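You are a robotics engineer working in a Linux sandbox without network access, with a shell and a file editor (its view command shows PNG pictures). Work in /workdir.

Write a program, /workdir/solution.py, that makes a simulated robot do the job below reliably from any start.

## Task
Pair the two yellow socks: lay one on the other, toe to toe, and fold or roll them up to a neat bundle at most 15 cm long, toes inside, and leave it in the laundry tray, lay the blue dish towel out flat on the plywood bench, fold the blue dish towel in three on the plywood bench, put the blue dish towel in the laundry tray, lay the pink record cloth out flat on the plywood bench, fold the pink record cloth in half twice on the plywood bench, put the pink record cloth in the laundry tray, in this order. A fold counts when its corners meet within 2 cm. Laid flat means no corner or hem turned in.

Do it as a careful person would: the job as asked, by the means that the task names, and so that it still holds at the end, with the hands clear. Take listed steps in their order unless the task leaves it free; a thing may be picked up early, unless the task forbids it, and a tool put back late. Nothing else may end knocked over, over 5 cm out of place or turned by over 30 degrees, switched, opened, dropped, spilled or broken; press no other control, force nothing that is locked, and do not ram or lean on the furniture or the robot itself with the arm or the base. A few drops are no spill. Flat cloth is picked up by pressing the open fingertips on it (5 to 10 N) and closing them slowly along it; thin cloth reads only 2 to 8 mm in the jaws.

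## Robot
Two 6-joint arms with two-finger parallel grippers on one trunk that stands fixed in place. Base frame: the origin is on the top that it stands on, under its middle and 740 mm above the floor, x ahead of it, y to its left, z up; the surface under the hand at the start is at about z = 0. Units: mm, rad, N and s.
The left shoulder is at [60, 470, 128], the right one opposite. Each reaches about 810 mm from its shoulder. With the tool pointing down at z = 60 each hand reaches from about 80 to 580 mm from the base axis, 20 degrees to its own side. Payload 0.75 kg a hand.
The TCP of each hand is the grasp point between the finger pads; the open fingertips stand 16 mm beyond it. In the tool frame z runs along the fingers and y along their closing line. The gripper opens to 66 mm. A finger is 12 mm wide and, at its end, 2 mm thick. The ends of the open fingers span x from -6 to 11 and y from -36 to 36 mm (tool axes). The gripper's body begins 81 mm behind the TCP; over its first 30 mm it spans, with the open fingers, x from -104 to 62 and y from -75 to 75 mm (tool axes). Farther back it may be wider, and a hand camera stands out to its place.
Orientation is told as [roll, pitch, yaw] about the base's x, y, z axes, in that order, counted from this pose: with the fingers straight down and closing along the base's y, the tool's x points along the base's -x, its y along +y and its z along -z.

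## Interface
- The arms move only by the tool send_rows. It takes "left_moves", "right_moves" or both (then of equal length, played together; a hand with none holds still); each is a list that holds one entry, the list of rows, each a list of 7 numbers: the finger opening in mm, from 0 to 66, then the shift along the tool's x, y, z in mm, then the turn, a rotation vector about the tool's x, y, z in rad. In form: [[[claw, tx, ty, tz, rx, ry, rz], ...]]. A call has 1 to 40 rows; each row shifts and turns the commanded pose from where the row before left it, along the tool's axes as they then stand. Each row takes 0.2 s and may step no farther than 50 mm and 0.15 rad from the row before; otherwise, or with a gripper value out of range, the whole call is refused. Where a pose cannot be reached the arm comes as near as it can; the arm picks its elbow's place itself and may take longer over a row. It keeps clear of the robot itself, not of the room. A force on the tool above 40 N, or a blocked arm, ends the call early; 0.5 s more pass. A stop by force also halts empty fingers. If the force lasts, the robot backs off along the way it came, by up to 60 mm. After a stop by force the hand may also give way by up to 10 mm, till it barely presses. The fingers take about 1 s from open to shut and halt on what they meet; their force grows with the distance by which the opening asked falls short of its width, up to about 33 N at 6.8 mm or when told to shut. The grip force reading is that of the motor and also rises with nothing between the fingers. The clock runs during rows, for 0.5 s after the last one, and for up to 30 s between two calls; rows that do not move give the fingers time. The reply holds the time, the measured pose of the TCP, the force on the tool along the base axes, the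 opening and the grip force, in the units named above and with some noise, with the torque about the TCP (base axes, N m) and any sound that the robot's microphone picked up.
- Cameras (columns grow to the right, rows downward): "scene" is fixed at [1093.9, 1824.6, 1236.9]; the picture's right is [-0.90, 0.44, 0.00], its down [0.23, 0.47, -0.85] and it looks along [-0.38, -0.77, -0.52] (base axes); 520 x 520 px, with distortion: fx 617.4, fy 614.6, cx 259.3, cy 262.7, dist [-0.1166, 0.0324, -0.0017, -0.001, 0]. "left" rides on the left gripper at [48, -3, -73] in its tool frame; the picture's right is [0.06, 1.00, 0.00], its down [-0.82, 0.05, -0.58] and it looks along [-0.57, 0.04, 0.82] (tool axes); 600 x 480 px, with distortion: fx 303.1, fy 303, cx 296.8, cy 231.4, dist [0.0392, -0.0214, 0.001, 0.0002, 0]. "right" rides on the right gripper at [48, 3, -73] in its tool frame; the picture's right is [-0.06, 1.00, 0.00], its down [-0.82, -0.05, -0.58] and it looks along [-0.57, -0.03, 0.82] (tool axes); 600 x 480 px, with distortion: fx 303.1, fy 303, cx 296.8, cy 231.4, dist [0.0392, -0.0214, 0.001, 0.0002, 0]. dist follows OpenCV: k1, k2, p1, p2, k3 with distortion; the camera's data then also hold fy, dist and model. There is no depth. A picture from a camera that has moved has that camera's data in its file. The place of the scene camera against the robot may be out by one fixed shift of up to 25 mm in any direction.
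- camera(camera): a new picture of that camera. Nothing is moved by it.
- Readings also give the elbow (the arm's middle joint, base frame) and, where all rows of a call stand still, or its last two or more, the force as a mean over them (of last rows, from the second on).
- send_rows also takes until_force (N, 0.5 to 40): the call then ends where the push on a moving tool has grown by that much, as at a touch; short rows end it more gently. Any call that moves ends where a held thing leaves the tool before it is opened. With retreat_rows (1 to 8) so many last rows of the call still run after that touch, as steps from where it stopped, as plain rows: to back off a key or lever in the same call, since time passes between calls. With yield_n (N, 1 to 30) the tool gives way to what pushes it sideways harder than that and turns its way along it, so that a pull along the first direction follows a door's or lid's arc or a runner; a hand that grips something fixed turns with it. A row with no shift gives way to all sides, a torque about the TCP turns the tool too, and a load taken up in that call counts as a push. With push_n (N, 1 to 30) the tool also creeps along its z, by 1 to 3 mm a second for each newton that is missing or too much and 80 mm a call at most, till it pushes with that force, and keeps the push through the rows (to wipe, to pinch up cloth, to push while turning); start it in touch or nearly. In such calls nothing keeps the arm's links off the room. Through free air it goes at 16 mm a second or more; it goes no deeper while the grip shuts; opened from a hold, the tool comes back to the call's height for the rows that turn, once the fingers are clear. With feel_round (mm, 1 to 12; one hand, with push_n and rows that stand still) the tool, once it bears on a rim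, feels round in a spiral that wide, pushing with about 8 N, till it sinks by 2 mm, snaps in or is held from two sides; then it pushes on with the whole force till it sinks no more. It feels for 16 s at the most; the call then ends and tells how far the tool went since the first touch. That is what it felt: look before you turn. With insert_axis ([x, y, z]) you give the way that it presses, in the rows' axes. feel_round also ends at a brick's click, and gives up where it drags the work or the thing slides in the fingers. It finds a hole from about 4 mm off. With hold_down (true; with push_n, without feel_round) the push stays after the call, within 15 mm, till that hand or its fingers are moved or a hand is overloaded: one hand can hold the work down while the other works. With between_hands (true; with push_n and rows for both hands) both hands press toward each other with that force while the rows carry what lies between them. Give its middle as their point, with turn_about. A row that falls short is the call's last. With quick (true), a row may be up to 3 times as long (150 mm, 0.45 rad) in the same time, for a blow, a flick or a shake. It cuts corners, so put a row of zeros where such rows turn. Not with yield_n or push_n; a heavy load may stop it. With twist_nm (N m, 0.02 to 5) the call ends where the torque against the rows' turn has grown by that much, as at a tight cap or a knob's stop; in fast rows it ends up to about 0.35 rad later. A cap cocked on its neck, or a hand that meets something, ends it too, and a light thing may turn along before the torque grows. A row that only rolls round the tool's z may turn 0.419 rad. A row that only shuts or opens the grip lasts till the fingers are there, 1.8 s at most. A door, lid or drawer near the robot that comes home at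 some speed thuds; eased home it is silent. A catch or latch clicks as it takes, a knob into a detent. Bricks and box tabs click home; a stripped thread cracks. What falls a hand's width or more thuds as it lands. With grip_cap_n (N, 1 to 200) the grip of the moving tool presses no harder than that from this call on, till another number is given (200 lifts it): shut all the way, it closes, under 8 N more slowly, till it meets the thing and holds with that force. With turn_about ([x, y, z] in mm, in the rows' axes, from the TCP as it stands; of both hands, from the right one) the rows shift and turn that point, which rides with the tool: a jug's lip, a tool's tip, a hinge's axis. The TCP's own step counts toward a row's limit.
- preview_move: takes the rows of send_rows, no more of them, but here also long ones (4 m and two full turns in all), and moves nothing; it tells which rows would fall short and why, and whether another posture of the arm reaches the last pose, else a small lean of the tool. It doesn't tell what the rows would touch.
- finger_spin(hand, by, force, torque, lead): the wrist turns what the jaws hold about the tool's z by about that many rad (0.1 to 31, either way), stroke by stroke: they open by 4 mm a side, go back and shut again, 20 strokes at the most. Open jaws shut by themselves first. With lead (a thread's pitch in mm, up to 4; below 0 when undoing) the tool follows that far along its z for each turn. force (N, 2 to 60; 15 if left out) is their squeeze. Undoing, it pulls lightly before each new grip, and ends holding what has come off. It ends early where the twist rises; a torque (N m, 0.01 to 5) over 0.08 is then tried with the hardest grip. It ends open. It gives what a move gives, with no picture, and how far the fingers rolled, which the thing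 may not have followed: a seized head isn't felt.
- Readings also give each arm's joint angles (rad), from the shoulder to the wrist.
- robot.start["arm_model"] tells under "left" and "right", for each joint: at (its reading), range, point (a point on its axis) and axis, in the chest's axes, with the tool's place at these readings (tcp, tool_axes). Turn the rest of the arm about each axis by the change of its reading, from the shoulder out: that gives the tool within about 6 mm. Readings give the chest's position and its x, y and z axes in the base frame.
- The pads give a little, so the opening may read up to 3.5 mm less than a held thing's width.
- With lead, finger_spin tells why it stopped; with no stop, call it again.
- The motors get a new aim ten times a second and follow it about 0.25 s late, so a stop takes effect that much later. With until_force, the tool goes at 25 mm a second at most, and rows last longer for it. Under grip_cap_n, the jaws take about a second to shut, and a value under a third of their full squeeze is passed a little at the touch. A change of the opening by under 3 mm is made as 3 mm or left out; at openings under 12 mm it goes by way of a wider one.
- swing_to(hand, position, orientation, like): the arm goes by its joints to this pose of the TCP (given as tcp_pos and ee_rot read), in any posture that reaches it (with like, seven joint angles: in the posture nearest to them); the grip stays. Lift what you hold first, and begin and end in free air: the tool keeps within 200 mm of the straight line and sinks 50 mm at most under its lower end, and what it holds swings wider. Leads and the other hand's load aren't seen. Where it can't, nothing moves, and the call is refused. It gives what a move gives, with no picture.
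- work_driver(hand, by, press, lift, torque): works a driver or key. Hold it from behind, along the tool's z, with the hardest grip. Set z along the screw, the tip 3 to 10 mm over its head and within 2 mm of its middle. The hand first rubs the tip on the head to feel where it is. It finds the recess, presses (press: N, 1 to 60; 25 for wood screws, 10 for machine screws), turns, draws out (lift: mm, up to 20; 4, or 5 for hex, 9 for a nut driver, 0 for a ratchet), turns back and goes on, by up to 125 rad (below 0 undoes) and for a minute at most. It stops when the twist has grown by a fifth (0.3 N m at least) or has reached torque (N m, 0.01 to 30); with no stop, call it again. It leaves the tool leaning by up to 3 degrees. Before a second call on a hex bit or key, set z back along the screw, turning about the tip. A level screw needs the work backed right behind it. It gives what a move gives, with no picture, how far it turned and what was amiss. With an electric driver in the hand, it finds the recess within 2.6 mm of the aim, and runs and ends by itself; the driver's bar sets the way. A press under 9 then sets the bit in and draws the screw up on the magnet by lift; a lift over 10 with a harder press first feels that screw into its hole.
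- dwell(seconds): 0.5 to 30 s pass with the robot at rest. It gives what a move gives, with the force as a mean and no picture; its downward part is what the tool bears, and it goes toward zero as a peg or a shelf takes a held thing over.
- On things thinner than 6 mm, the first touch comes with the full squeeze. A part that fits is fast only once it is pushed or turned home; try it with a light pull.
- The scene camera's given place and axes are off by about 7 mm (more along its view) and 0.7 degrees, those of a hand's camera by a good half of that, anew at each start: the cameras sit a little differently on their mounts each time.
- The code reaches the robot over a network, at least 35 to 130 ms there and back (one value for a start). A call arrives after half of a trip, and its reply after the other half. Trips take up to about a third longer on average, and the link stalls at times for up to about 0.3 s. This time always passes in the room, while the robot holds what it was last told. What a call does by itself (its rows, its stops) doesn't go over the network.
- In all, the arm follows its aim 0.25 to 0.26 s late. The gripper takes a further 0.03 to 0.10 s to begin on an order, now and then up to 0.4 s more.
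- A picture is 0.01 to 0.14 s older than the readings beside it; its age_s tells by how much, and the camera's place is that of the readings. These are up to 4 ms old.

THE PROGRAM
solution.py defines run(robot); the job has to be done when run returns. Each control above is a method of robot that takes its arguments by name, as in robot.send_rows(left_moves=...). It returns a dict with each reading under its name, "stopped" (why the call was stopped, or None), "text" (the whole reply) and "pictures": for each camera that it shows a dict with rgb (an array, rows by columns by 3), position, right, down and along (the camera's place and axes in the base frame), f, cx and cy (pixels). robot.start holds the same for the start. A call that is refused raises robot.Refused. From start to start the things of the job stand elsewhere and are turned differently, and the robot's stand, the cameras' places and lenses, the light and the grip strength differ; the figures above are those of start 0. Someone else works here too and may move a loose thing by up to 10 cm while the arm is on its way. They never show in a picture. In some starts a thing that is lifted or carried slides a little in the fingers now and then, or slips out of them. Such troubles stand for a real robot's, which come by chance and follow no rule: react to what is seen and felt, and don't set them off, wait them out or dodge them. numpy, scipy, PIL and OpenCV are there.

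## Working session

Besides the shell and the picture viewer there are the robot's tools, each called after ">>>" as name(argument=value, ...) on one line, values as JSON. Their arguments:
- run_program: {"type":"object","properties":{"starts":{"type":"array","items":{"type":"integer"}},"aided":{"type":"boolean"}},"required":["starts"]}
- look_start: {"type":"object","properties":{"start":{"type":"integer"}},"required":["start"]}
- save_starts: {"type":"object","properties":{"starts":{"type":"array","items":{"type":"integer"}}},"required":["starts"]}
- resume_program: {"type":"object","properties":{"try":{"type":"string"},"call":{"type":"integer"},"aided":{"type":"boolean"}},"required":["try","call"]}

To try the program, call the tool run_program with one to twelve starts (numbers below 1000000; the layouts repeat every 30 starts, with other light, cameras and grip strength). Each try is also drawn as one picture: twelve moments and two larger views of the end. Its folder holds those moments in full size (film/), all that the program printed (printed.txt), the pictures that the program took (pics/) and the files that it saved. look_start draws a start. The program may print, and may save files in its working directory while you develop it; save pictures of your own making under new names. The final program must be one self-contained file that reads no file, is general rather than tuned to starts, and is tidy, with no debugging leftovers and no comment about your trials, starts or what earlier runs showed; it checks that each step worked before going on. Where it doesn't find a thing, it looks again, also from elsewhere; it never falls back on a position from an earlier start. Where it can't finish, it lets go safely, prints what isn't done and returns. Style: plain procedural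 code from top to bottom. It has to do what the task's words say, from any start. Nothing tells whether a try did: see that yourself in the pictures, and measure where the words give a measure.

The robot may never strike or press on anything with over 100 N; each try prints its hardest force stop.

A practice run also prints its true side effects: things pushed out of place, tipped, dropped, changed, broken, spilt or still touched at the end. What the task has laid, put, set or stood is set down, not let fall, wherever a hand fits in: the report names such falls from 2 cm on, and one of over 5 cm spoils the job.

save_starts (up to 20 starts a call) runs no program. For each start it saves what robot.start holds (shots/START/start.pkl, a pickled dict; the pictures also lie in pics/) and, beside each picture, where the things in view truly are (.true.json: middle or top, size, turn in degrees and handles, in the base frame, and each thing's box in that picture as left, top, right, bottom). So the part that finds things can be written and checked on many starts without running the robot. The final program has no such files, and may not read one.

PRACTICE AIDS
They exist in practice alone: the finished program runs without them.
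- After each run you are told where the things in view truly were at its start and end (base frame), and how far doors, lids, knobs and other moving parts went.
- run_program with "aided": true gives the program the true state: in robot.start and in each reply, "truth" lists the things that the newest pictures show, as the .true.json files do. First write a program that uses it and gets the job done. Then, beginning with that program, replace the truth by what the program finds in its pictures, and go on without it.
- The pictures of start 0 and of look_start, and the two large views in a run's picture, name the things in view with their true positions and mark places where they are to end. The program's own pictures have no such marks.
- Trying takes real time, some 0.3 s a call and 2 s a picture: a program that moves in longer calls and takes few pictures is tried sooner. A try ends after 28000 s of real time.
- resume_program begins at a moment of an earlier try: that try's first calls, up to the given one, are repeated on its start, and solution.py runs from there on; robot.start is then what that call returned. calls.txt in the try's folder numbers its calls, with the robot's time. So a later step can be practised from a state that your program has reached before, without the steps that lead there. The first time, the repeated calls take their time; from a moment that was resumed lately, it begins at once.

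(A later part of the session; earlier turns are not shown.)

>>> run_program(starts=[2,5,8,11,13,20,0,3,6,1,4,7], aided=true)

```text
start 2: the program did not end by itself; ended at 58 s after 59 calls; force stops 0; side effects: wash sock1 is still touched; picture: runs/017_start2/film.png
truly, at the start (base frame, mm): wash tray top [403.0, 449.0, 4.0], turned 88.0 degrees; yellow sock middle [574.0, 43.0, 3.0], its own corners (two of the hem, then the upper outer ends) [[477.0, -115.0, 6.0], [652.0, 10.0, 2.0], [621.0, 232.0, 3.0], [547.0, 217.0, 6.0]], the middle of its top edge [555.0, 20.0, 2.0], 100% lying open; yellow sock middle [216.0, 204.0, 14.0], its own corners (two of the hem, then the upper outer ends) [[177.0, 242.0, 8.0], [259.0, 167.0, 1.0], [287.0, 208.0, 2.0], [260.0, 151.0, 13.0]], the middle of its top edge [182.0, 202.0, 22.0], 38% lying open; blue dish towel middle [578.0, -303.0, 24.0], its own corners [[550.0, -447.0, 1.0], [510.0, -336.0, 1.0], [518.0, -180.0, 1.0], [544.0, -315.0, 45.0]], 21% lying open; plywood bench top [310.0, 50.0, 0.0], turned 90.0 degrees; pink record cloth middle [297.0, -268.0, 14.0], its own corners [[346.0, -355.0, 1.0], [317.0, -284.0, 1.0], [329.0, -150.0, 1.0], [301.0, -263.0, 36.0]], 27% lying open; laundry tray middle [403.0, 449.0, 18.0], turned 88.0 degrees
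truly, at the end (base frame, mm): wash tray top [403.0, 449.0, 4.0], turned 88.0 degrees; yellow sock middle [395.0, -41.0, 5.0], its own corners (two of the hem, then the upper outer ends) [[357.0, -180.0, 17.0], [479.0, -49.0, 5.0], [371.0, 127.0, 12.0], [335.0, 109.0, 17.0]], the middle of its top edge [387.0, -67.0, 7.0], 94% lying open; yellow sock middle [216.0, 204.0, 14.0], its own corners (two of the hem, then the upper outer ends) [[177.0, 242.0, 8.0], [259.0, 167.0, 1.0], [287.0, 208.0, 2.0], [260.0, 151.0, 13.0]], the middle of its top edge [182.0, 202.0, 22.0], 38% lying open; blue dish towel middle [578.0, -303.0, 24.0], its own corners [[550.0, -447.0, 1.0], [510.0, -336.0, 1.0], [518.0, -180.0, 1.0], [544.0, -315.0, 45.0]], 21% lying open; plywood bench top [310.0, 50.0, 0.0], turned 90.0 degrees; pink record cloth middle [284.0, -419.0, 19.0], its own corners [[246.0, -451.0, 1.0], [361.0, -463.0, 1.0], [371.0, -382.0, 1.0], [277.0, -405.0, 48.0]], 23% lying open; laundry tray middle [403.0, 449.0, 18.0], turned 88.0 degrees

start 5: the program ran to its end; ended at 251 s after 154 calls; force stops 0; side effects: none; picture: runs/017_start5/film.png
truly, at the start (base frame, mm): wash tray top [443.0, 432.0, 4.0], turned 87.0 degrees; yellow sock middle [524.0, 21.0, 3.0], its own corners (two of the hem, then the upper outer ends) [[427.0, 178.0, 6.0], [602.0, 54.0, 2.0], [572.0, -168.0, 3.0], [498.0, -154.0, 6.0]], the middle of its top edge [505.0, 44.0, 2.0], 100% lying open; yellow sock middle [117.0, 182.0, 14.0], its own corners (two of the hem, then the upper outer ends) [[78.0, 221.0, 8.0], [160.0, 144.0, 1.0], [188.0, 186.0, 2.0], [160.0, 129.0, 13.0]], the middle of its top edge [83.0, 180.0, 22.0], 37% lying open; blue dish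 towel middle [528.0, -303.0, 24.0], its own corners [[500.0, -447.0, 1.0], [460.0, -336.0, 1.0], [468.0, -180.0, 1.0], [494.0, -315.0, 45.0]], 21% lying open; plywood bench top [260.0, 50.0, 0.0], turned 90.0 degrees; pink record cloth middle [261.0, -319.0, 17.0], its own corners [[316.0, -392.0, 1.0], [273.0, -332.0, 1.0], [293.0, -203.0, 1.0], [304.0, -331.0, 21.0]], 26% lying open; laundry tray middle [443.0, 432.0, 18.0], turned 87.0 degrees
truly, at the end (base frame, mm): wash tray top [443.0, 432.0, 4.0], turned 87.0 degrees; yellow sock middle [503.0, 489.0, 20.0], its own corners (two of the hem, then the upper outer ends) [[490.0, 482.0, 17.0], [560.0, 536.0, 5.0], [540.0, 510.0, 33.0], [484.0, 534.0, 27.0]], the middle of its top edge [469.0, 535.0, 15.0], 33% lying open; yellow sock middle [529.0, 481.0, 20.0], its own corners (two of the hem, then the upper outer ends) [[523.0, 489.0, 24.0], [589.0, 531.0, 6.0], [541.0, 505.0, 24.0], [491.0, 504.0, 22.0]], the middle of its top edge [498.0, 528.0, 15.0], 33% lying open; blue dish towel middle [528.0, -303.0, 24.0], its own corners [[500.0, -447.0, 1.0], [460.0, -336.0, 1.0], [468.0, -180.0, 1.0], [494.0, -315.0, 45.0]], 21% lying open; plywood bench top [260.0, 50.0, 0.0], turned 90.0 degrees; pink record cloth middle [289.0, -432.0, 16.0], its own corners [[354.0, -471.0, 1.0], [305.0, -442.0, 1.0], [348.0, -423.0, 1.0], [313.0, -453.0, 61.0]], 21% lying open; laundry tray middle [443.0, 432.0, 18.0], turned 87.0 degrees

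start 8: the program did not end by itself; ended at 29 s after 28 calls; force stops 0; side effects: wash cloth is still touched; picture: runs/017_start8/film.png
truly, at the start (base frame, mm): wash tray top [498.0, 444.0, 4.0], turned 82.0 degrees; yellow sock middle [575.0, 54.0, 3.0], its own corners (two of the hem, then the upper outer ends) [[493.0, -112.0, 6.0], [656.0, 29.0, 2.0], [605.0, 247.0, 3.0], [533.0, 225.0, 6.0]], the middle of its top edge [558.0, 29.0, 2.0], 100% lying open; yellow sock middle [221.0, 157.0, 14.0], its own corners (two of the hem, then the upper outer ends) [[169.0, 176.0, 7.0], [277.0, 142.0, 1.0], [284.0, 192.0, 2.0], [284.0, 128.0, 13.0]], the middle of its top edge [192.0, 141.0, 22.0], 39% lying open; blue dish towel middle [583.0, -303.0, 19.0], its own corners [[546.0, -450.0, 1.0], [510.0, -330.0, 1.0], [512.0, -191.0, 1.0], [546.0, -299.0, 18.0]], 23% lying open; plywood bench top [310.0, 50.0, 0.0], turned 90.0 degrees; pink record cloth middle [355.0, -306.0, 18.0], its own corners [[434.0, -377.0, 1.0], [378.0, -320.0, 1.0], [396.0, -221.0, 1.0], [389.0, -297.0, 25.0]], 26% lying open; laundry tray middle [498.0, 444.0, 18.0], turned 82.0 degrees
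truly, at the end (base frame, mm): wash tray top [498.0, 444.0, 4.0], turned 82.0 degrees; yellow sock middle [575.0, 54.0, 3.0], its own corners (two of the hem, then the upper outer ends) [[493.0, -112.0, 6.0], [656.0, 29.0, 2.0], [605.0, 247.0, 3.0], [533.0, 225.0, 6.0]], the middle of its top edge [558.0, 29.0, 2.0], 100% lying open; yellow sock middle [221.0, 157.0, 14.0], its own corners (two of the hem, then the upper outer ends) [[169.0, 176.0, 7.0], [277.0, 142.0, 1.0], [284.0, 192.0, 2.0], [284.0, 128.0, 13.0]], the middle of its top edge [192.0, 141.0, 22.0], 39% lying open; blue dish towel middle [583.0, -303.0, 19.0], its own corners [[546.0, -450.0, 1.0], [510.0, -330.0, 1.0], [512.0, -191.0, 1.0], [546.0, -299.0, 18.0]], 23% lying open; plywood bench top [310.0, 50.0, 0.0], turned 90.0 degrees; pink record cloth middle [288.0, -409.0, 28.0], its own corners [[357.0, -460.0, 1.0], [325.0, -415.0, 1.0], [346.0, -382.0, 8.0], [313.0, -416.0, 78.0]], 21% lying open

start 11: the program ran to its end; ended at 170 s after 113 calls; force stops 0; side effects: none; picture: runs/017_start11/film.png
truly, at the start (base frame, mm): wash tray top [451.0, 423.0, 4.0], turned 92.0 degrees; yellow sock middle [265.0, 73.0, 3.0], its own corners (two of the hem, then the upper outer ends) [[343.0, 241.0, 6.0], [184.0, 96.0, 2.0], [241.0, -121.0, 3.0], [312.0, -97.0, 6.0]], the middle of its top edge [281.0, 98.0, 2.0], 100% lying open; yellow sock middle [164.0, 257.0, 14.0], its own corners (two of the hem, then the upper outer ends) [[121.0, 291.0, 8.0], [212.0, 225.0, 1.0], [234.0, 270.0, 2.0], [214.0, 210.0, 13.0]], the middle of its top edge [131.0, 252.0, 22.0], 38% lying open; blue dish towel middle [528.0, -303.0, 24.0], its own corners [[500.0, -447.0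, 1.0], [460.0, -336.0, 1.0], [468.0, -180.0, 1.0], [494.0, -315.0, 45.0]], 21% lying open; plywood bench top [260.0, 50.0, 0.0], turned 90.0 degrees; pink record cloth middle [216.0, -293.0, 16.0], its own corners [[269.0, -380.0, 1.0], [242.0, -315.0, 1.0], [228.0, -174.0, 1.0], [219.0, -305.0, 47.0]], 30% lying open; laundry tray middle [451.0, 423.0, 18.0], turned 92.0 degrees
truly, at the end (base frame, mm): wash tray top [451.0, 423.0, 4.0], turned 92.0 degrees; yellow sock middle [390.0, 27.0, 3.0], its own corners (two of the hem, then the upper outer ends) [[436.0, 196.0, 3.0], [310.0, 35.0, 1.0], [407.0, -162.0, 2.0], [461.0, -124.0, 5.0]], the middle of its top edge [400.0, 56.0, 3.0], 99% lying open; yellow sock middle [160.0, -11.0, 9.0], its own corners (two of the hem, then the upper outer ends) [[160.0, 149.0, 9.0], [159.0, -21.0, 1.0], [200.0, -189.0, 2.0], [139.0, -178.0, 10.0]], the middle of its top edge [140.0, 20.0, 23.0], 71% lying open; blue dish towel middle [528.0, -303.0, 24.0], its own corners [[500.0, -447.0, 1.0], [460.0, -336.0, 1.0], [468.0, -180.0, 1.0], [494.0, -315.0, 45.0]], 21% lying open; plywood bench top [260.0, 50.0, 0.0], turned 90.0 degrees; pink record cloth middle [290.0, -421.0, 19.0], its own corners [[275.0, -427.0, 1.0], [358.0, -427.0, 1.0], [314.0, -407.0, 1.0], [296.0, -391.0, 39.0]], 19% lying open
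crashed, see log

start 13: the program ran to its end; ended at 331 s after 248 calls; force stops 0; side effects: none; picture: runs/017_start13/film.png
truly, at the start (base frame, mm): wash tray top [415.0, 445.0, 4.0], turned 80.0 degrees; yellow sock middle [365.0, 35.0, 3.0], its own corners (two of the hem, then the upper outer ends) [[277.0, 198.0, 6.0], [445.0, 62.0, 2.0], [399.0, -157.0, 3.0], [327.0, -137.0, 7.0]], the middle of its top edge [347.0, 59.0, 2.0], 100% lying open; yellow sock middle [205.0, 112.0, 13.0], its own corners (two of the hem, then the upper outer ends) [[155.0, 134.0, 7.0], [259.0, 93.0, 1.0], [270.0, 142.0, 2.0], [266.0, 78.0, 12.0]], the middle of its top edge [175.0, 99.0, 22.0], 38% lying open; blue dish towel middle [578.0, -303.0, 24.0], its own corners [[550.0, -447.0, 1.0], [510.0, -336.0, 1.0], [518.0, -180.0, 1.0], [544.0, -315.0, 45.0]], 21% lying open; plywood bench top [310.0, 50.0, 0.0], turned 90.0 degrees; pink record cloth middle [357.0, -270.0, 18.0], its own corners [[412.0, -351.0, 1.0], [387.0, -287.0, 1.0], [376.0, -149.0, 7.0], [377.0, -267.0, 34.0]], 27% lying open; laundry tray middle [415.0, 445.0, 18.0], turned 80.0 degrees
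truly, at the end (base frame, mm): wash tray top [415.0, 445.0, 4.0], turned 80.0 degrees; yellow sock middle [188.0, 67.0, 11.0], its own corners (two of the hem, then the upper outer ends) [[137.0, -99.0, 12.0], [262.0, 62.0, 2.0], [169.0, 207.0, 9.0], [141.0, 199.0, 2.0]], the middle of its top edge [175.0, 43.0, 15.0], 83% lying open; yellow sock middle [165.0, 55.0, 9.0], its own corners (two of the hem, then the upper outer ends) [[186.0, -97.0, 9.0], [143.0, 78.0, 1.0], [192.0, 215.0, 2.0], [222.0, 173.0, 8.0]], the middle of its top edge [151.0, 25.0, 19.0], 63% lying open; blue dish towel middle [578.0, -303.0, 24.0], its own corners [[550.0, -447.0, 1.0], [510.0, -336.0, 1.0], [518.0, -180.0, 1.0], [544.0, -315.0, 45.0]], 21% lying open; plywood bench top [310.0, 50.0, 0.0], turned 90.0 degrees; pink record cloth middle [283.0, -417.0, 17.0], its own corners [[277.0, -464.0, 1.0], [343.0, -438.0, 1.0], [365.0, -426.0, 1.0], [301.0, -413.0, 41.0]], 23% lying open; laundry tray middle [415.0, 445.0, 18.0], turned 80.0 degrees; gear board middle [305.0, 180.0, -311.0], turned 90.0 degrees
crashed, see log

start 20: the program ran to its end; ended at 331 s after 222 calls; force stops 0; side effects: none; picture: runs/017_start20/film.png
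truly, at the start (base frame, mm): wash tray top [406.0, 445.0, 4.0], turned 87.0 degrees; yellow sock middle [526.0, 30.0, 3.0], its own corners (two of the hem, then the upper outer ends) [[627.0, -125.0, 6.0], [449.0, -4.0, 2.0], [475.0, 218.0, 3.0], [549.0, 205.0, 6.0]], the middle of its top edge [546.0, 8.0, 2.0], 100% lying open; yellow sock middle [189.0, 231.0, 14.0], its own corners (two of the hem, then the upper outer ends) [[134.0, 237.0, 8.0], [246.0, 229.0, 1.0], [242.0, 278.0, 2.0], [256.0, 217.0, 13.0]], the middle of its top edge [164.0, 209.0, 22.0], 38% lying open; blue dish towel middle [578.0, -303.0, 24.0], its own corners [[550.0, -447.0, 1.0], [510.0, -336.0, 1.0], [518.0, -180.0, 1.0], [544.0, -315.0, 45.0]], 21% lying open; plywood bench top [310.0, 50.0, 0.0], turned 90.0 degrees; pink record cloth middle [326.0, -263.0, 16.0], its own corners [[373.0, -349.0, 1.0], [348.0, -286.0, 1.0], [366.0, -145.0, 1.0], [339.0, -278.0, 33.0]], 29% lying open; laundry tray middle [406.0, 445.0, 18.0], turned 87.0 degrees; teal mailer left inner wall middle [300.0, -428.0, -168.0], turned to 0.0 degrees (shut 90.0, open 0.0)
truly, at the end (base frame, mm): wash tray top [406.0, 445.0, 4.0], turned 87.0 degrees; yellow sock middle [375.0, 18.0, 10.0], its own corners (two of the hem, then the upper outer ends) [[395.0, 54.0, 29.0], [304.0, -60.0, 1.0], [386.0, 137.0, 9.0], [443.0, 113.0, 8.0]], the middle of its top edge [396.0, -59.0, 12.0], 59% lying open; yellow sock middle [362.0, 21.0, 11.0], its own corners (two of the hem, then the upper outer ends) [[399.0, 75.0, 31.0], [285.0, -61.0, 4.0], [393.0, 115.0, 20.0], [432.0, 92.0, 18.0]], the middle of its top edge [371.0, -48.0, 11.0], 52% lying open; blue dish towel middle [578.0, -303.0, 24.0],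 its own corners [[550.0, -447.0, 1.0], [510.0, -336.0, 1.0], [518.0, -180.0, 1.0], [544.0, -315.0, 45.0]], 21% lying open; plywood bench top [310.0, 50.0, 0.0], turned 90.0 degrees; pink record cloth middle [289.0, -417.0, 16.0], its own corners [[283.0, -491.0, 1.0], [342.0, -440.0, 3.0], [357.0, -383.0, 1.0], [315.0, -414.0, 51.0]], 23% lying open; laundry tray middle [406.0, 445.0, 18.0], turned 87.0 degrees; teal mailer left inner wall middle [300.0, -428.0, -168.0], turned to 0.0 degrees (shut 90.0, open 0.0)
truly, parts that move: teal mailer left inner wall turns from 90 (shut) to 0 (open) degrees: 0 at the start, 0 to 0 on the way, 0 at the end
crashed, see log

start 0: the program ran to its end; ended at 331 s after 209 calls; force stops 0; side effects: none; picture: runs/017_start0/film.png
truly, at the start (base frame, mm): wash tray top [488.0, 440.0, 4.0], turned 85.0 degrees; yellow sock middle [526.0, 7.0, 3.0], its own corners (two of the hem, then the upper outer ends) [[625.0, -149.0, 7.0], [449.0, -27.0, 2.0], [474.0, 195.0, 3.0], [548.0, 182.0, 6.0]], the middle of its top edge [546.0, -15.0, 3.0], 100% lying open; yellow sock middle [224.0, 130.0, 14.0], its own corners (two of the hem, then the upper outer ends) [[176.0, 158.0, 8.0], [275.0, 104.0, 1.0], [292.0, 151.0, 2.0], [279.0, 89.0, 13.0]], the middle of its top edge [192.0, 120.0, 22.0], 37% lying open; blue dish towel middle [578.0, -303.0, 24.0], its own corners [[550.0, -447.0, 1.0], [510.0, -336.0, 1.0], [518.0, -180.0, 1.0], [544.0, -315.0, 45.0]], 21% lying open; plywood bench top [310.0, 50.0, 0.0], turned 90.0 degrees; pink record cloth middle [371.0, -283.0, 16.0], its own corners [[416.0, -369.0, 1.0], [390.0, -295.0, 1.0], [405.0, -178.0, 1.0], [388.0, -298.0, 36.0]], 28%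 lying open; laundry tray middle [488.0, 440.0, 18.0], turned 85.0 degrees
truly, at the end (base frame, mm): wash tray top [488.0, 440.0, 4.0], turned 85.0 degrees; yellow sock middle [560.0, 507.0, 16.0], its own corners (two of the hem, then the upper outer ends) [[616.0, 451.0, 11.0], [545.0, 527.0, 20.0], [513.0, 509.0, 6.0], [562.0, 508.0, 9.0]], the middle of its top edge [600.0, 536.0, 9.0], 40% lying open; yellow sock middle [585.0, 526.0, 37.0], its own corners (two of the hem, then the upper outer ends) [[530.0, 502.0, 45.0], [616.0, 546.0, 7.0], [571.0, 560.0, 6.0], [627.0, 565.0, 8.0]], the middle of its top edge [577.0, 514.0, 26.0], 29% lying open; blue dish towel middle [375.0, 6.0, 2.0], its own corners [[171.0, -138.0, 1.0], [168.0, 137.0, 1.0], [577.0, 143.0, 1.0], [567.0, -123.0, 16.0]], 98% lying open; plywood bench top [310.0, 50.0, 0.0], turned 90.0 degrees; pink record cloth middle [288.0, -420.0, 18.0], its own corners [[344.0, -432.0, 1.0], [344.0, -400.0, 9.0], [318.0, -405.0, 1.0], [304.0, -428.0, 50.0]], 21% lying open; laundry tray middle [488.0, 440.0, 18.0], turned 85.0 degrees
crashed, see log

start 3: the program ran to its end; ended at 331 s after 187 calls; force stops 0; side effects: none; picture: runs/017_start3/film.png
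truly, at the start (base frame, mm): wash tray top [482.0, 432.0, 4.0], turned 89.0 degrees; yellow sock middle [574.0, 20.0, 3.0], its own corners (two of the hem, then the upper outer ends) [[475.0, 176.0, 6.0], [652.0, 54.0, 2.0], [625.0, -168.0, 3.0], [550.0, -154.0, 6.0]], the middle of its top edge [554.0, 43.0, 2.0], 100% lying open; yellow sock middle [196.0, 193.0, 14.0], its own corners (two of the hem, then the upper outer ends) [[148.0, 222.0, 7.0], [247.0, 167.0, 1.0], [264.0, 214.0, 2.0], [251.0, 152.0, 13.0]], the middle of its top edge [164.0, 183.0, 22.0], 38% lying open; blue dish towel middle [578.0, -303.0, 24.0], its own corners [[550.0, -447.0, 1.0], [510.0, -336.0, 1.0], [518.0, -180.0, 1.0], [544.0, -315.0, 45.0]], 21% lying open; plywood bench top [310.0, 50.0, 0.0], turned 90.0 degrees; pink record cloth middle [342.0, -282.0, 15.0], its own corners [[399.0, -364.0, 1.0], [377.0, -295.0, 1.0], [386.0, -165.0, 1.0], [351.0, -285.0, 37.0]], 32% lying open; laundry tray middle [482.0, 432.0, 18.0], turned 89.0 degrees
truly, at the end (base frame, mm): wash tray top [482.0, 432.0, 4.0], turned 89.0 degrees; yellow sock middle [549.0, 512.0, 19.0], its own corners (two of the hem, then the upper outer ends) [[518.0, 482.0, 14.0], [593.0, 544.0, 19.0], [577.0, 506.0, 6.0], [512.0, 481.0, 7.0]], the middle of its top edge [540.0, 495.0, 51.0], 31% lying open; yellow sock middle [565.0, 526.0, 43.0], its own corners (two of the hem, then the upper outer ends) [[502.0, 501.0, 44.0], [609.0, 549.0, 20.0], [563.0, 556.0, 8.0], [621.0, 565.0, 22.0]], the middle of its top edge [560.0, 508.0, 41.0], 31% lying open; blue dish towel middle [380.0, 15.0, 2.0], its own corners [[581.0, -118.0, 12.0], [573.0, 139.0, 14.0], [177.0, 152.0, 1.0], [176.0, -118.0,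 14.0]], 98% lying open; plywood bench top [310.0, 50.0, 0.0], turned 90.0 degrees; pink record cloth middle [280.0, -410.0, 19.0], its own corners [[350.0, -397.0, 1.0], [331.0, -396.0, 2.0], [294.0, -391.0, 1.0], [252.0, -384.0, 2.0]], 25% lying open; laundry tray middle [482.0, 432.0, 18.0], turned 89.0 degrees; teal mailer left inner wall middle [300.0, -428.0, -168.0], turned to 0.0 degrees (shut 90.0, open 0.0); arcade stick case middle [45.0, -310.0, -273.0], turned 90.0 degrees
truly, parts that move: teal mailer left inner wall turns from 90 (shut) to 0 (open) degrees: 0 at the start, 0 to 0 on the way, 0 at the end
crashed, see log

start 6: the program ran to its end; ended at 333 s after 196 calls; force stops 1, the hardest at 40 N; side effects: wash dish is still touched; picture: runs/017_start6/film.png
truly, at the start (base frame, mm): wash tray top [464.0, 410.0, 4.0], turned 85.0 degrees; yellow sock middle [526.0, 46.0, 3.0], its own corners (two of the hem, then the upper outer ends) [[635.0, 196.0, 6.0], [452.0, 85.0, 2.0], [464.0, -139.0, 3.0], [539.0, -130.0, 6.0]], the middle of its top edge [548.0, 67.0, 2.0], 100% lying open; yellow sock middle [158.0, 211.0, 14.0], its own corners (two of the hem, then the upper outer ends) [[106.0, 230.0, 7.0], [214.0, 196.0, 1.0], [221.0, 246.0, 2.0], [221.0, 182.0, 13.0]], the middle of its top edge [129.0, 195.0, 22.0], 38% lying open; blue dish towel middle [578.0, -303.0, 24.0], its own corners [[550.0, -447.0, 1.0], [510.0, -336.0, 1.0], [518.0, -180.0, 1.0], [544.0, -315.0, 45.0]], 21% lying open; plywood bench top [310.0, 50.0, 0.0], turned 90.0 degrees; pink record cloth middle [339.0, -301.0, 15.0], its own corners [[437.0, -355.0, 1.0], [380.0, -302.0, 1.0], [311.0, -188.0, 1.0], [304.0, -273.0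, 19.0]], 33% lying open; laundry tray middle [464.0, 410.0, 18.0], turned 85.0 degrees
truly, at the end (base frame, mm): wash tray top [464.0, 410.0, 4.0], turned 85.0 degrees; yellow sock middle [576.0, 477.0, 15.0], its own corners (two of the hem, then the upper outer ends) [[582.0, 466.0, 9.0], [526.0, 452.0, 5.0], [558.0, 488.0, 5.0], [625.0, 493.0, 13.0]], the middle of its top edge [603.0, 473.0, 32.0], 36% lying open; yellow sock middle [559.0, 498.0, 43.0], its own corners (two of the hem, then the upper outer ends) [[555.0, 494.0, 27.0], [584.0, 516.0, 17.0], [536.0, 528.0, 17.0], [593.0, 534.0, 18.0]], the middle of its top edge [559.0, 473.0, 39.0], 27% lying open; blue dish towel middle [466.0, 9.0, 18.0], its own corners [[552.0, -98.0, 1.0], [524.0, -136.0, 5.0], [535.0, 149.0, 41.0], [353.0, 153.0, 7.0]], 35% lying open; plywood bench top [310.0, 50.0, 0.0], turned 90.0 degrees; pink record cloth middle [291.0, -415.0, 20.0], its own corners [[379.0, -419.0, 7.0], [352.0, -392.0, 2.0], [318.0, -395.0, 1.0], [215.0, -372.0, 18.0]], 24% lying open; laundry tray middle [464.0, 410.0, 18.0], turned 85.0 degrees
crashed, see log

start 1: the program ran to its end; ended at 332 s after 195 calls; force stops 0; side effects: none; picture: runs/017_start1/film.png
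truly, at the start (base frame, mm): wash tray top [484.0, 447.0, 4.0], turned 89.0 degrees; yellow sock middle [315.0, 64.0, 3.0], its own corners (two of the hem, then the upper outer ends) [[381.0, -108.0, 6.0], [232.0, 45.0, 2.0], [302.0, 258.0, 2.0], [372.0, 230.0, 6.0]], the middle of its top edge [330.0, 37.0, 2.0], 100% lying open; yellow sock middle [182.0, 188.0, 14.0], its own corners (two of the hem, then the upper outer ends) [[134.0, 213.0, 8.0], [235.0, 166.0, 1.0], [249.0, 213.0, 2.0], [240.0, 151.0, 13.0]], the middle of its top edge [151.0, 176.0, 22.0], 38% lying open; blue dish towel middle [578.0, -303.0, 24.0], its own corners [[550.0, -447.0, 1.0], [510.0, -336.0, 1.0], [518.0, -180.0, 1.0], [544.0, -315.0, 45.0]], 21% lying open; plywood bench top [310.0, 50.0, 0.0], turned 90.0 degrees; pink record cloth middle [273.0, -266.0, 16.0], its own corners [[313.0, -353.0, 1.0], [290.0, -291.0, 1.0], [306.0, -155.0, 1.0], [298.0, -281.0, 20.0]], 26% lying open; laundry tray middle [484.0, 447.0, 18.0], turned 89.0 degrees
truly, at the end (base frame, mm): wash tray top [484.0, 447.0, 4.0], turned 89.0 degrees; yellow sock middle [561.0, 534.0, 14.0], its own corners (two of the hem, then the upper outer ends) [[590.0, 552.0, 5.0], [553.0, 516.0, 20.0], [480.0, 528.0, 9.0], [535.0, 548.0, 5.0]], the middle of its top edge [590.0, 573.0, 9.0], 40% lying open; yellow sock middle [566.0, 516.0, 34.0], its own corners (two of the hem, then the upper outer ends) [[534.0, 486.0, 25.0], [610.0, 549.0, 19.0], [576.0, 581.0, 25.0], [629.0, 546.0, 26.0]], the middle of its top edge [562.0, 500.0, 39.0], 33% lying open; blue dish towel middle [578.0, -303.0, 24.0], its own corners [[550.0, -447.0, 1.0], [510.0, -336.0, 1.0], [518.0, -180.0, 1.0], [544.0, -315.0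, 45.0]], 21% lying open; plywood bench top [310.0, 50.0, 0.0], turned 90.0 degrees; pink record cloth middle [259.0, 5.0, 7.0], its own corners [[260.0, -76.0, 12.0], [254.0, -61.0, 3.0], [204.0, -78.0, 3.0], [163.0, 46.0, 1.0]], 32% lying open
crashed, see log

start 4: the program ran to its end; ended at 331 s after 187 calls; force stops 0; side effects: wash cloth is still touched; picture: runs/017_start4/film.png
truly, at the start (base frame, mm): wash tray top [386.0, 456.0, 4.0], turned 91.0 degrees; yellow sock middle [575.0, 12.0, 3.0], its own corners (two of the hem, then the upper outer ends) [[501.0, -158.0, 6.0], [657.0, -9.0, 2.0], [594.0, 206.0, 2.0], [523.0, 180.0, 6.0]], the middle of its top edge [559.0, -14.0, 3.0], 100% lying open; yellow sock middle [182.0, 181.0, 14.0], its own corners (two of the hem, then the upper outer ends) [[131.0, 202.0, 7.0], [237.0, 165.0, 1.0], [246.0, 214.0, 2.0], [244.0, 151.0, 13.0]], the middle of its top edge [153.0, 166.0, 22.0], 39% lying open; blue dish towel middle [578.0, -303.0, 24.0], its own corners [[550.0, -447.0, 1.0], [510.0, -336.0, 1.0], [518.0, -180.0, 1.0], [544.0, -315.0, 45.0]], 21% lying open; plywood bench top [310.0, 50.0, 0.0], turned 90.0 degrees; pink record cloth middle [335.0, -289.0, 14.0], its own corners [[418.0, -360.0, 1.0], [374.0, -311.0, 1.0], [328.0, -147.0, 1.0], [316.0, -234.0, 29.0]], 32% lying open; laundry tray middle [386.0, 456.0, 18.0], turned 91.0 degrees
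truly, at the end (base frame, mm): wash tray top [386.0, 456.0, 4.0], turned 91.0 degrees; yellow sock middle [459.0, 546.0, 16.0], its own corners (two of the hem, then the upper outer ends) [[446.0, 472.0, 10.0], [528.0, 557.0, 6.0], [428.0, 536.0, 5.0], [417.0, 524.0, 6.0]], the middle of its top edge [472.0, 500.0, 14.0], 42% lying open; yellow sock middle [472.0, 546.0, 45.0], its own corners (two of the hem, then the upper outer ends) [[446.0, 536.0, 25.0], [504.0, 570.0, 17.0], [450.0, 572.0, 40.0], [508.0, 583.0, 12.0]], the middle of its top edge [467.0, 533.0, 38.0], 28% lying open; blue dish towel middle [578.0, -303.0, 24.0], its own corners [[550.0, -447.0, 1.0], [510.0, -336.0, 1.0], [518.0, -180.0, 1.0], [544.0, -315.0, 45.0]], 21% lying open; plywood bench top [310.0, 50.0, 0.0], turned 90.0 degrees; pink record cloth middle [323.0, 63.0, 2.0], its own corners [[457.0, 188.0, 2.0], [394.0, -52.0, 6.0], [198.0, -75.0, 9.0], [197.0, 182.0, 11.0]], 89% lying open; laundry tray middle [386.0, 456.0, 18.0], turned 91.0 degrees; winder parts board middle [305.0, 440.0, -309.0], turned 90.0 degrees
crashed, see log

start 7: the program ran to its end; ended at 333 s after 209 calls; force stops 0; side effects: wash cloth is still touched; picture: runs/017_start7/film.png
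truly, at the start (base frame, mm): wash tray top [501.0, 439.0, 4.0], turned 95.0 degrees; yellow sock middle [525.0, 51.0, 3.0], its own corners (two of the hem, then the upper outer ends) [[610.0, 216.0, 6.0], [445.0, 77.0, 2.0], [493.0, -142.0, 3.0], [566.0, -121.0, 6.0]], the middle of its top edge [543.0, 75.0, 2.0], 100% lying open; yellow sock middle [211.0, 156.0, 14.0], its own corners (two of the hem, then the upper outer ends) [[163.0, 184.0, 7.0], [262.0, 130.0, 1.0], [279.0, 177.0, 2.0], [266.0, 115.0, 13.0]], the middle of its top edge [179.0, 146.0, 22.0], 38% lying open; blue dish towel middle [578.0, -303.0, 24.0], its own corners [[550.0, -447.0, 1.0], [510.0, -336.0, 1.0], [518.0, -180.0, 1.0], [544.0, -315.0, 45.0]], 21% lying open; plywood bench top [310.0, 50.0, 0.0], turned 90.0 degrees; pink record cloth middle [358.0, -278.0, 14.0], its own corners [[409.0, -364.0, 1.0], [386.0, -307.0, 1.0], [420.0, -170.0, 1.0], [344.0, -284.0, 41.0]], 31% lying open; laundry tray middle [501.0, 439.0, 18.0], turned 95.0 degrees
truly, at the end (base frame, mm): blue dish towel middle [578.0, -303.0, 24.0], its own corners [[550.0, -447.0, 1.0], [510.0, -336.0, 1.0], [518.0, -180.0, 1.0], [544.0, -315.0, 45.0]], 21% lying open; plywood bench top [310.0, 50.0, 0.0], turned 90.0 degrees; pink record cloth middle [281.0, -47.0, 15.0], its own corners [[362.0, 46.0, 1.0], [269.0, 32.0, 3.0], [342.0, -127.0, 1.0], [296.0, -194.0, 1.0]], 40% lying open; laundry tray middle [501.0, 439.0, 18.0], turned 95.0 degrees
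crashed, see log
```

```bash
cd /workdir; for s in 2 8; do echo == $s; cat runs/017_start$s/printed.txt | head -5; tail -4 runs/017_start$s/log.txt | cut -c1-260; tail -3 runs/017_start$s/calls.txt | cut -c1-200; done; echo; tail -12 runs/017_start11/log.txt | cut -c1-200; for s in 5 11 13 20; do echo == $s; grep "RES" runs/017_start$s/log.txt | grep -v "pinch\|RES down\|RES tray" | sed 's/{.left.: (array.*} view/ view/; s/\[\[.*\]\] open \([0-9.]*\) top [0-9.]* \[\[.*\]\] open/open \1/; s/array//g' | cut -c5-150; done
```

```text
== 2
RES pinch 58 {'left': 'err=[ 2. -1.] z=4 F=11.2 -> 3.8/10.7 off=[1. 1.] lean=[0.19 0.03]', 'right': 'err=[ 1. -2.] z=5 F=7.2 -> 3.2/8.6 off=[ 1. -3.] lean=[ 0.3  -0.18]'}
[58] rows=12 t=56.7 real=395  | l [372.  99.  14.] [ 0.47 -0.01  0.02] lag[  1.   2. -11.] Fz=-2.4 op=3.8/11.4 | r [ 374. -180.   16.] [-0.22 -0.01 -0.02] lag[ 1. -3. -8.] Fz=-2.5 op=3.2/8.7
[59] rows=1 t=58.0 real=406  | l [365.  99.  11.] [ 0.48 -0.01  0.02] lag[  1.   3. -11.] Fz=-1.9 op=3.8/11.3 | r [ 365. -180.   13.] [-0.21 -0.01 -0.03] lag[ 1. -3. -8.] Fz=-1.4 op=3.2/8.3
RES down {'left': array([1., 1., 3.]), 'right': array([-0., -1.,  5.])}
57 53.5 s send_rows
58 56.7 s send_rows
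59 58.0 s send_rows
== 8
[25] rows=1 t=21.1 real=117  | r [ 356. -318.   72.] [-0.    0.    0.02] lag[-2. -1.  4.] Fz=1.8 op=60.1/0.0
[26] rows=5 t=22.7 real=127  | r [ 360. -316.    3.] [0.   0.01 0.02] lag[2. 1. 7.] Fz=9.9 op=59.8/0.0
[27] rows=13 t=25.9 real=171  | r [ 353. -345.   27.] [ 0.   -0.02  0.01] lag[-5.  1. -7.] Fz=-5.0 op=3.1/10.0
RES pinch 60 {'right': 'err=[2. 1.] z=3 F=9.9 -> 3.1/10.0 off=[-5.  2.] lean=[ 0. -0.]'}
26 22.7 s send_rows
27 25.9 s send_rows
28 28.5 s send_rows

    if not (take(shape, {hand: grip}, {hand: turn}, 58, top=30) and spread({hand: moved_to(hand, goal, 8, turn)}, run, hang, 30)):
            ~~~~^^^^^^^^^^^^^^^^^^^^^^^^^^^^^^^^^^^^^^^^^^^^^^^
  File "solution.py", line 817, in take
    pics = look({h: backed(raised(p, top), 150) for h, p in targets.items()})
  File "solution.py", line 634, in look
    travel(goals)
    ~~~~~~^^^^^^^
  File "solution.py", line 630, in travel
    raise GiveUp('a hand was stopped on its way')
<run_path>.GiveUp: a hand was stopped on its way

RES crashed <run_path>.GiveUp: a hand was stopped on its way
== 5
5 {'peek': 0, 'look': 1, 'lax': 1, 'carry': 'end', 'corner': 52, 'short': 40, 'over': 10}
socks [(8952, False, [123.0, 184.0]), (30508, True, [533.0, 31.0])] toe None view 10 t 44.0 open 1.0 0.37 top 43.0
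ribs {'left': 4.8, 'right': 11.3} true toe left
socks [(9036, False, [123.0, 182.0]), (27936, True, [400.0, 30.0])] toe left view 15 t 98.3 open 1.0 0.37 top 43.0
trail left (([144.42, 184.94]), ([-0.98, -0.21])) [ 175. -145.]
socks [(24380, True, [159.0, 20.0]), (27536, True, [401.0, 29.0])] toe left view 20 t 135.1 open 1.0 0.88 top 19.0
ribs {'left': 2.0, 'right': 3.1} true toe left
paired 35044.0 27536.0  view 24 t 167.1 open 1.0 0.9 top 21.0
foot folded [113.41 224.71] view 27 t 186.5 open 0.59 0.55 top 27.0
unstroked [110.17 123.02] view 30 t 204.0 open 0.33 0.32 top 42.0
bundle [111.74 120.68] view 32 t 215.0 open 0.33 0.33 top 41.0
in tray [104.37 111.81] -41 view 39 t 250.3 open 0.33 0.33 top 42.0
== 11
11 {'peek': 0, 'look': 1, 'lax': 1, 'carry': 'end', 'corner': 52, 'short': 40, 'over': 10}
socks [(7680, False, [172.0, 246.0]), (29572, True, [252.0, 72.0])] toe None view 11 t 46.4 open 1.0 0.38 top 43.0
ribs {'left': 4.8, 'right': 12.8} true toe left
socks [(7508, False, [172.0, 246.0]), (26188, True, [375.0, 27.0])] toe left view 16 t 79.4 open 0.99 0.38 top 43.0
trail left (([182.77, 253.97]), ([-0.95, -0.3 ])) [ 175. -145.]
socks [(22936, False, [161.0, 13.0]), (26260, True, [375.0, 26.0])] toe left view 21 t 115.8 open 0.99 0.87 top 22.0
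ribs {'left': 3.6, 'right': 14.6} true toe left
trail left (([ 165.09, -118.58]), ([0.12, 0.99])) [ 175. -145.]
socks [(17448, False, [159.0, -45.0]), (26504, True, [375.0, 27.0])] toe left view 26 t 153.8 open 0.99 0.71 top 42.0
ribs {'left': 2.1, 'right': 13.5} true toe left
trail left (([ 166.1 , -140.44]), ([0.1, 1. ])) [ 175. -145.]
crashed <run_path>.GiveUp: a hand was stopped on its way
== 13
13 {'peek': 0, 'look': 1, 'lax': 1, 'carry': 'end', 'corner': 52, 'short': 40, 'over': 10}
socks [(9384, False, [220.0, 106.0]), (31036, True, [379.0, 31.0])] toe None view 9 t 42.2 open 1.0 0.38 top 43.0
ribs {'left': 4.7, 'right': 14.5} true toe left
trail left (([242.77, 117.7 ]), ([-0.85, -0.52])) [ 175. -145.]
socks [(27344, True, [168.0, 13.0])] toe left view 16 t 100.2 open 0.61 0.76 top 35.0
ribs {'left': 3.5, 'right': 6.9} true toe left
trail right (([ 189.84, -123.22]), ([-0.23,  0.97])) [175. 145.]
socks [(23412, True, [190.0, -30.0])] toe None view 22 t 160.2 open 0.68 0.75 top 38.0
trail right (([ 226.96, -140.49]), ([-0.4 ,  0.92])) [175. 145.]
socks [(28016, True, [184.0, -20.0])] toe None view 28 t 217.9 open 0.71 0.75 top 35.0
trail left (([ 163.85, -137.79]), ([-0.33,  0.94])) [175.   214.04]
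doubted
socks [(27724, True, [184.0, -20.0])] toe None view 34 t 248.2 open 0.71 0.75 top 35.0
trail left (([ 163.83, -137.79]), ([-0.33,  0.94])) [175.   214.04]
socks [(25584, False, [183.0, 27.0])] toe None view 39 t 301.2 open 0.69 0.62 top 40.0
trail left (([ 231.94, -112.5 ]), ([0.23, 0.97])) [175.   214.04]
crashed SystemError: time cap
== 20
20 {'peek': 0, 'look': 1, 'lax': 1, 'carry': 'end', 'corner': 52, 'short': 40, 'over': 10}
socks [(8536, False, [199.0, 227.0]), (30004, True, [514.0, 27.0])] toe None view 13 t 42.2 open 1.0 0.38 top 43.0
ribs {'left': 15.4, 'right': 4.3} true toe right
socks [(8208, False, [201.0, 225.0]), (27516, True, [374.0, -40.0])] toe right view 18 t 71.3 open 1.0 0.38 top 43.0
trail left (([186.52, 212.51]), ([-0.66, -0.75])) [175. 215.]
socks [(11152, False, [167.0, 60.0]), (27984, True, [374.0, -40.0])] toe right view 22 t 108.3 open 1.0 0.65 top 25.0
trail left (([152.21,   2.73]), ([0.31, 0.95])) [175. 215.]
socks [(21448, False, [178.0, 81.0]), (28060, True, [374.0, -41.0])] toe right view 26 t 139.6 open 1.0 0.8 top 20.0
ribs {'left': 3.3, 'right': 15.4} true toe left
trail left (([195.16, -53.07]), ([0.18, 0.98])) [175. 215.]
socks [(22160, False, [199.0, 61.0]), (28032, True, [374.0, -41.0])] toe right view 31 t 176.1 open 1.0 0.83 top 21.0
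ribs {'left': 14.4, 'right': 5.0} true toe right
trail left (([182.65, 199.65]), ([-0.03, -1.  ])) [175. 215.]
socks [(21000, False, [200.0, 64.0]), (28020, True, [374.0, -40.0])] toe right view 36 t 210.9 open 1.0 0.8 top 22.0
ribs {'left': 15.0, 'right': 5.4} true toe right
trail left (([175.23, 202.78]), ([ 0.06, -1.  ])) [175. 215.]
socks [(20640, False, [203.0, 63.0]), (27996, True, [374.0, -40.0])] toe right view 41 t 246.7 open 1.0 0.81 top 32.0
ribs {'left': 14.5, 'right': 4.9} true toe right
trail left (([175.65, 200.74]), ([ 0.04, -1.  ])) [175. 215.]
socks [(22732, True, [200.0, 62.0]), (28024, True, [374.0, -41.0])] toe right view 46 t 281.7 open 1.0 0.87 top 31.0
ribs {'left': 16.0, 'right': 4.9} true toe right
paired 31724.0 28024.0  view 50 t 310.1 open 1.0 0.94 top 28.0
foot folded [104.73 217.61] view 53 t 328.8 open 0.59 0.52 top 35.0
crashed SystemError: time cap
```

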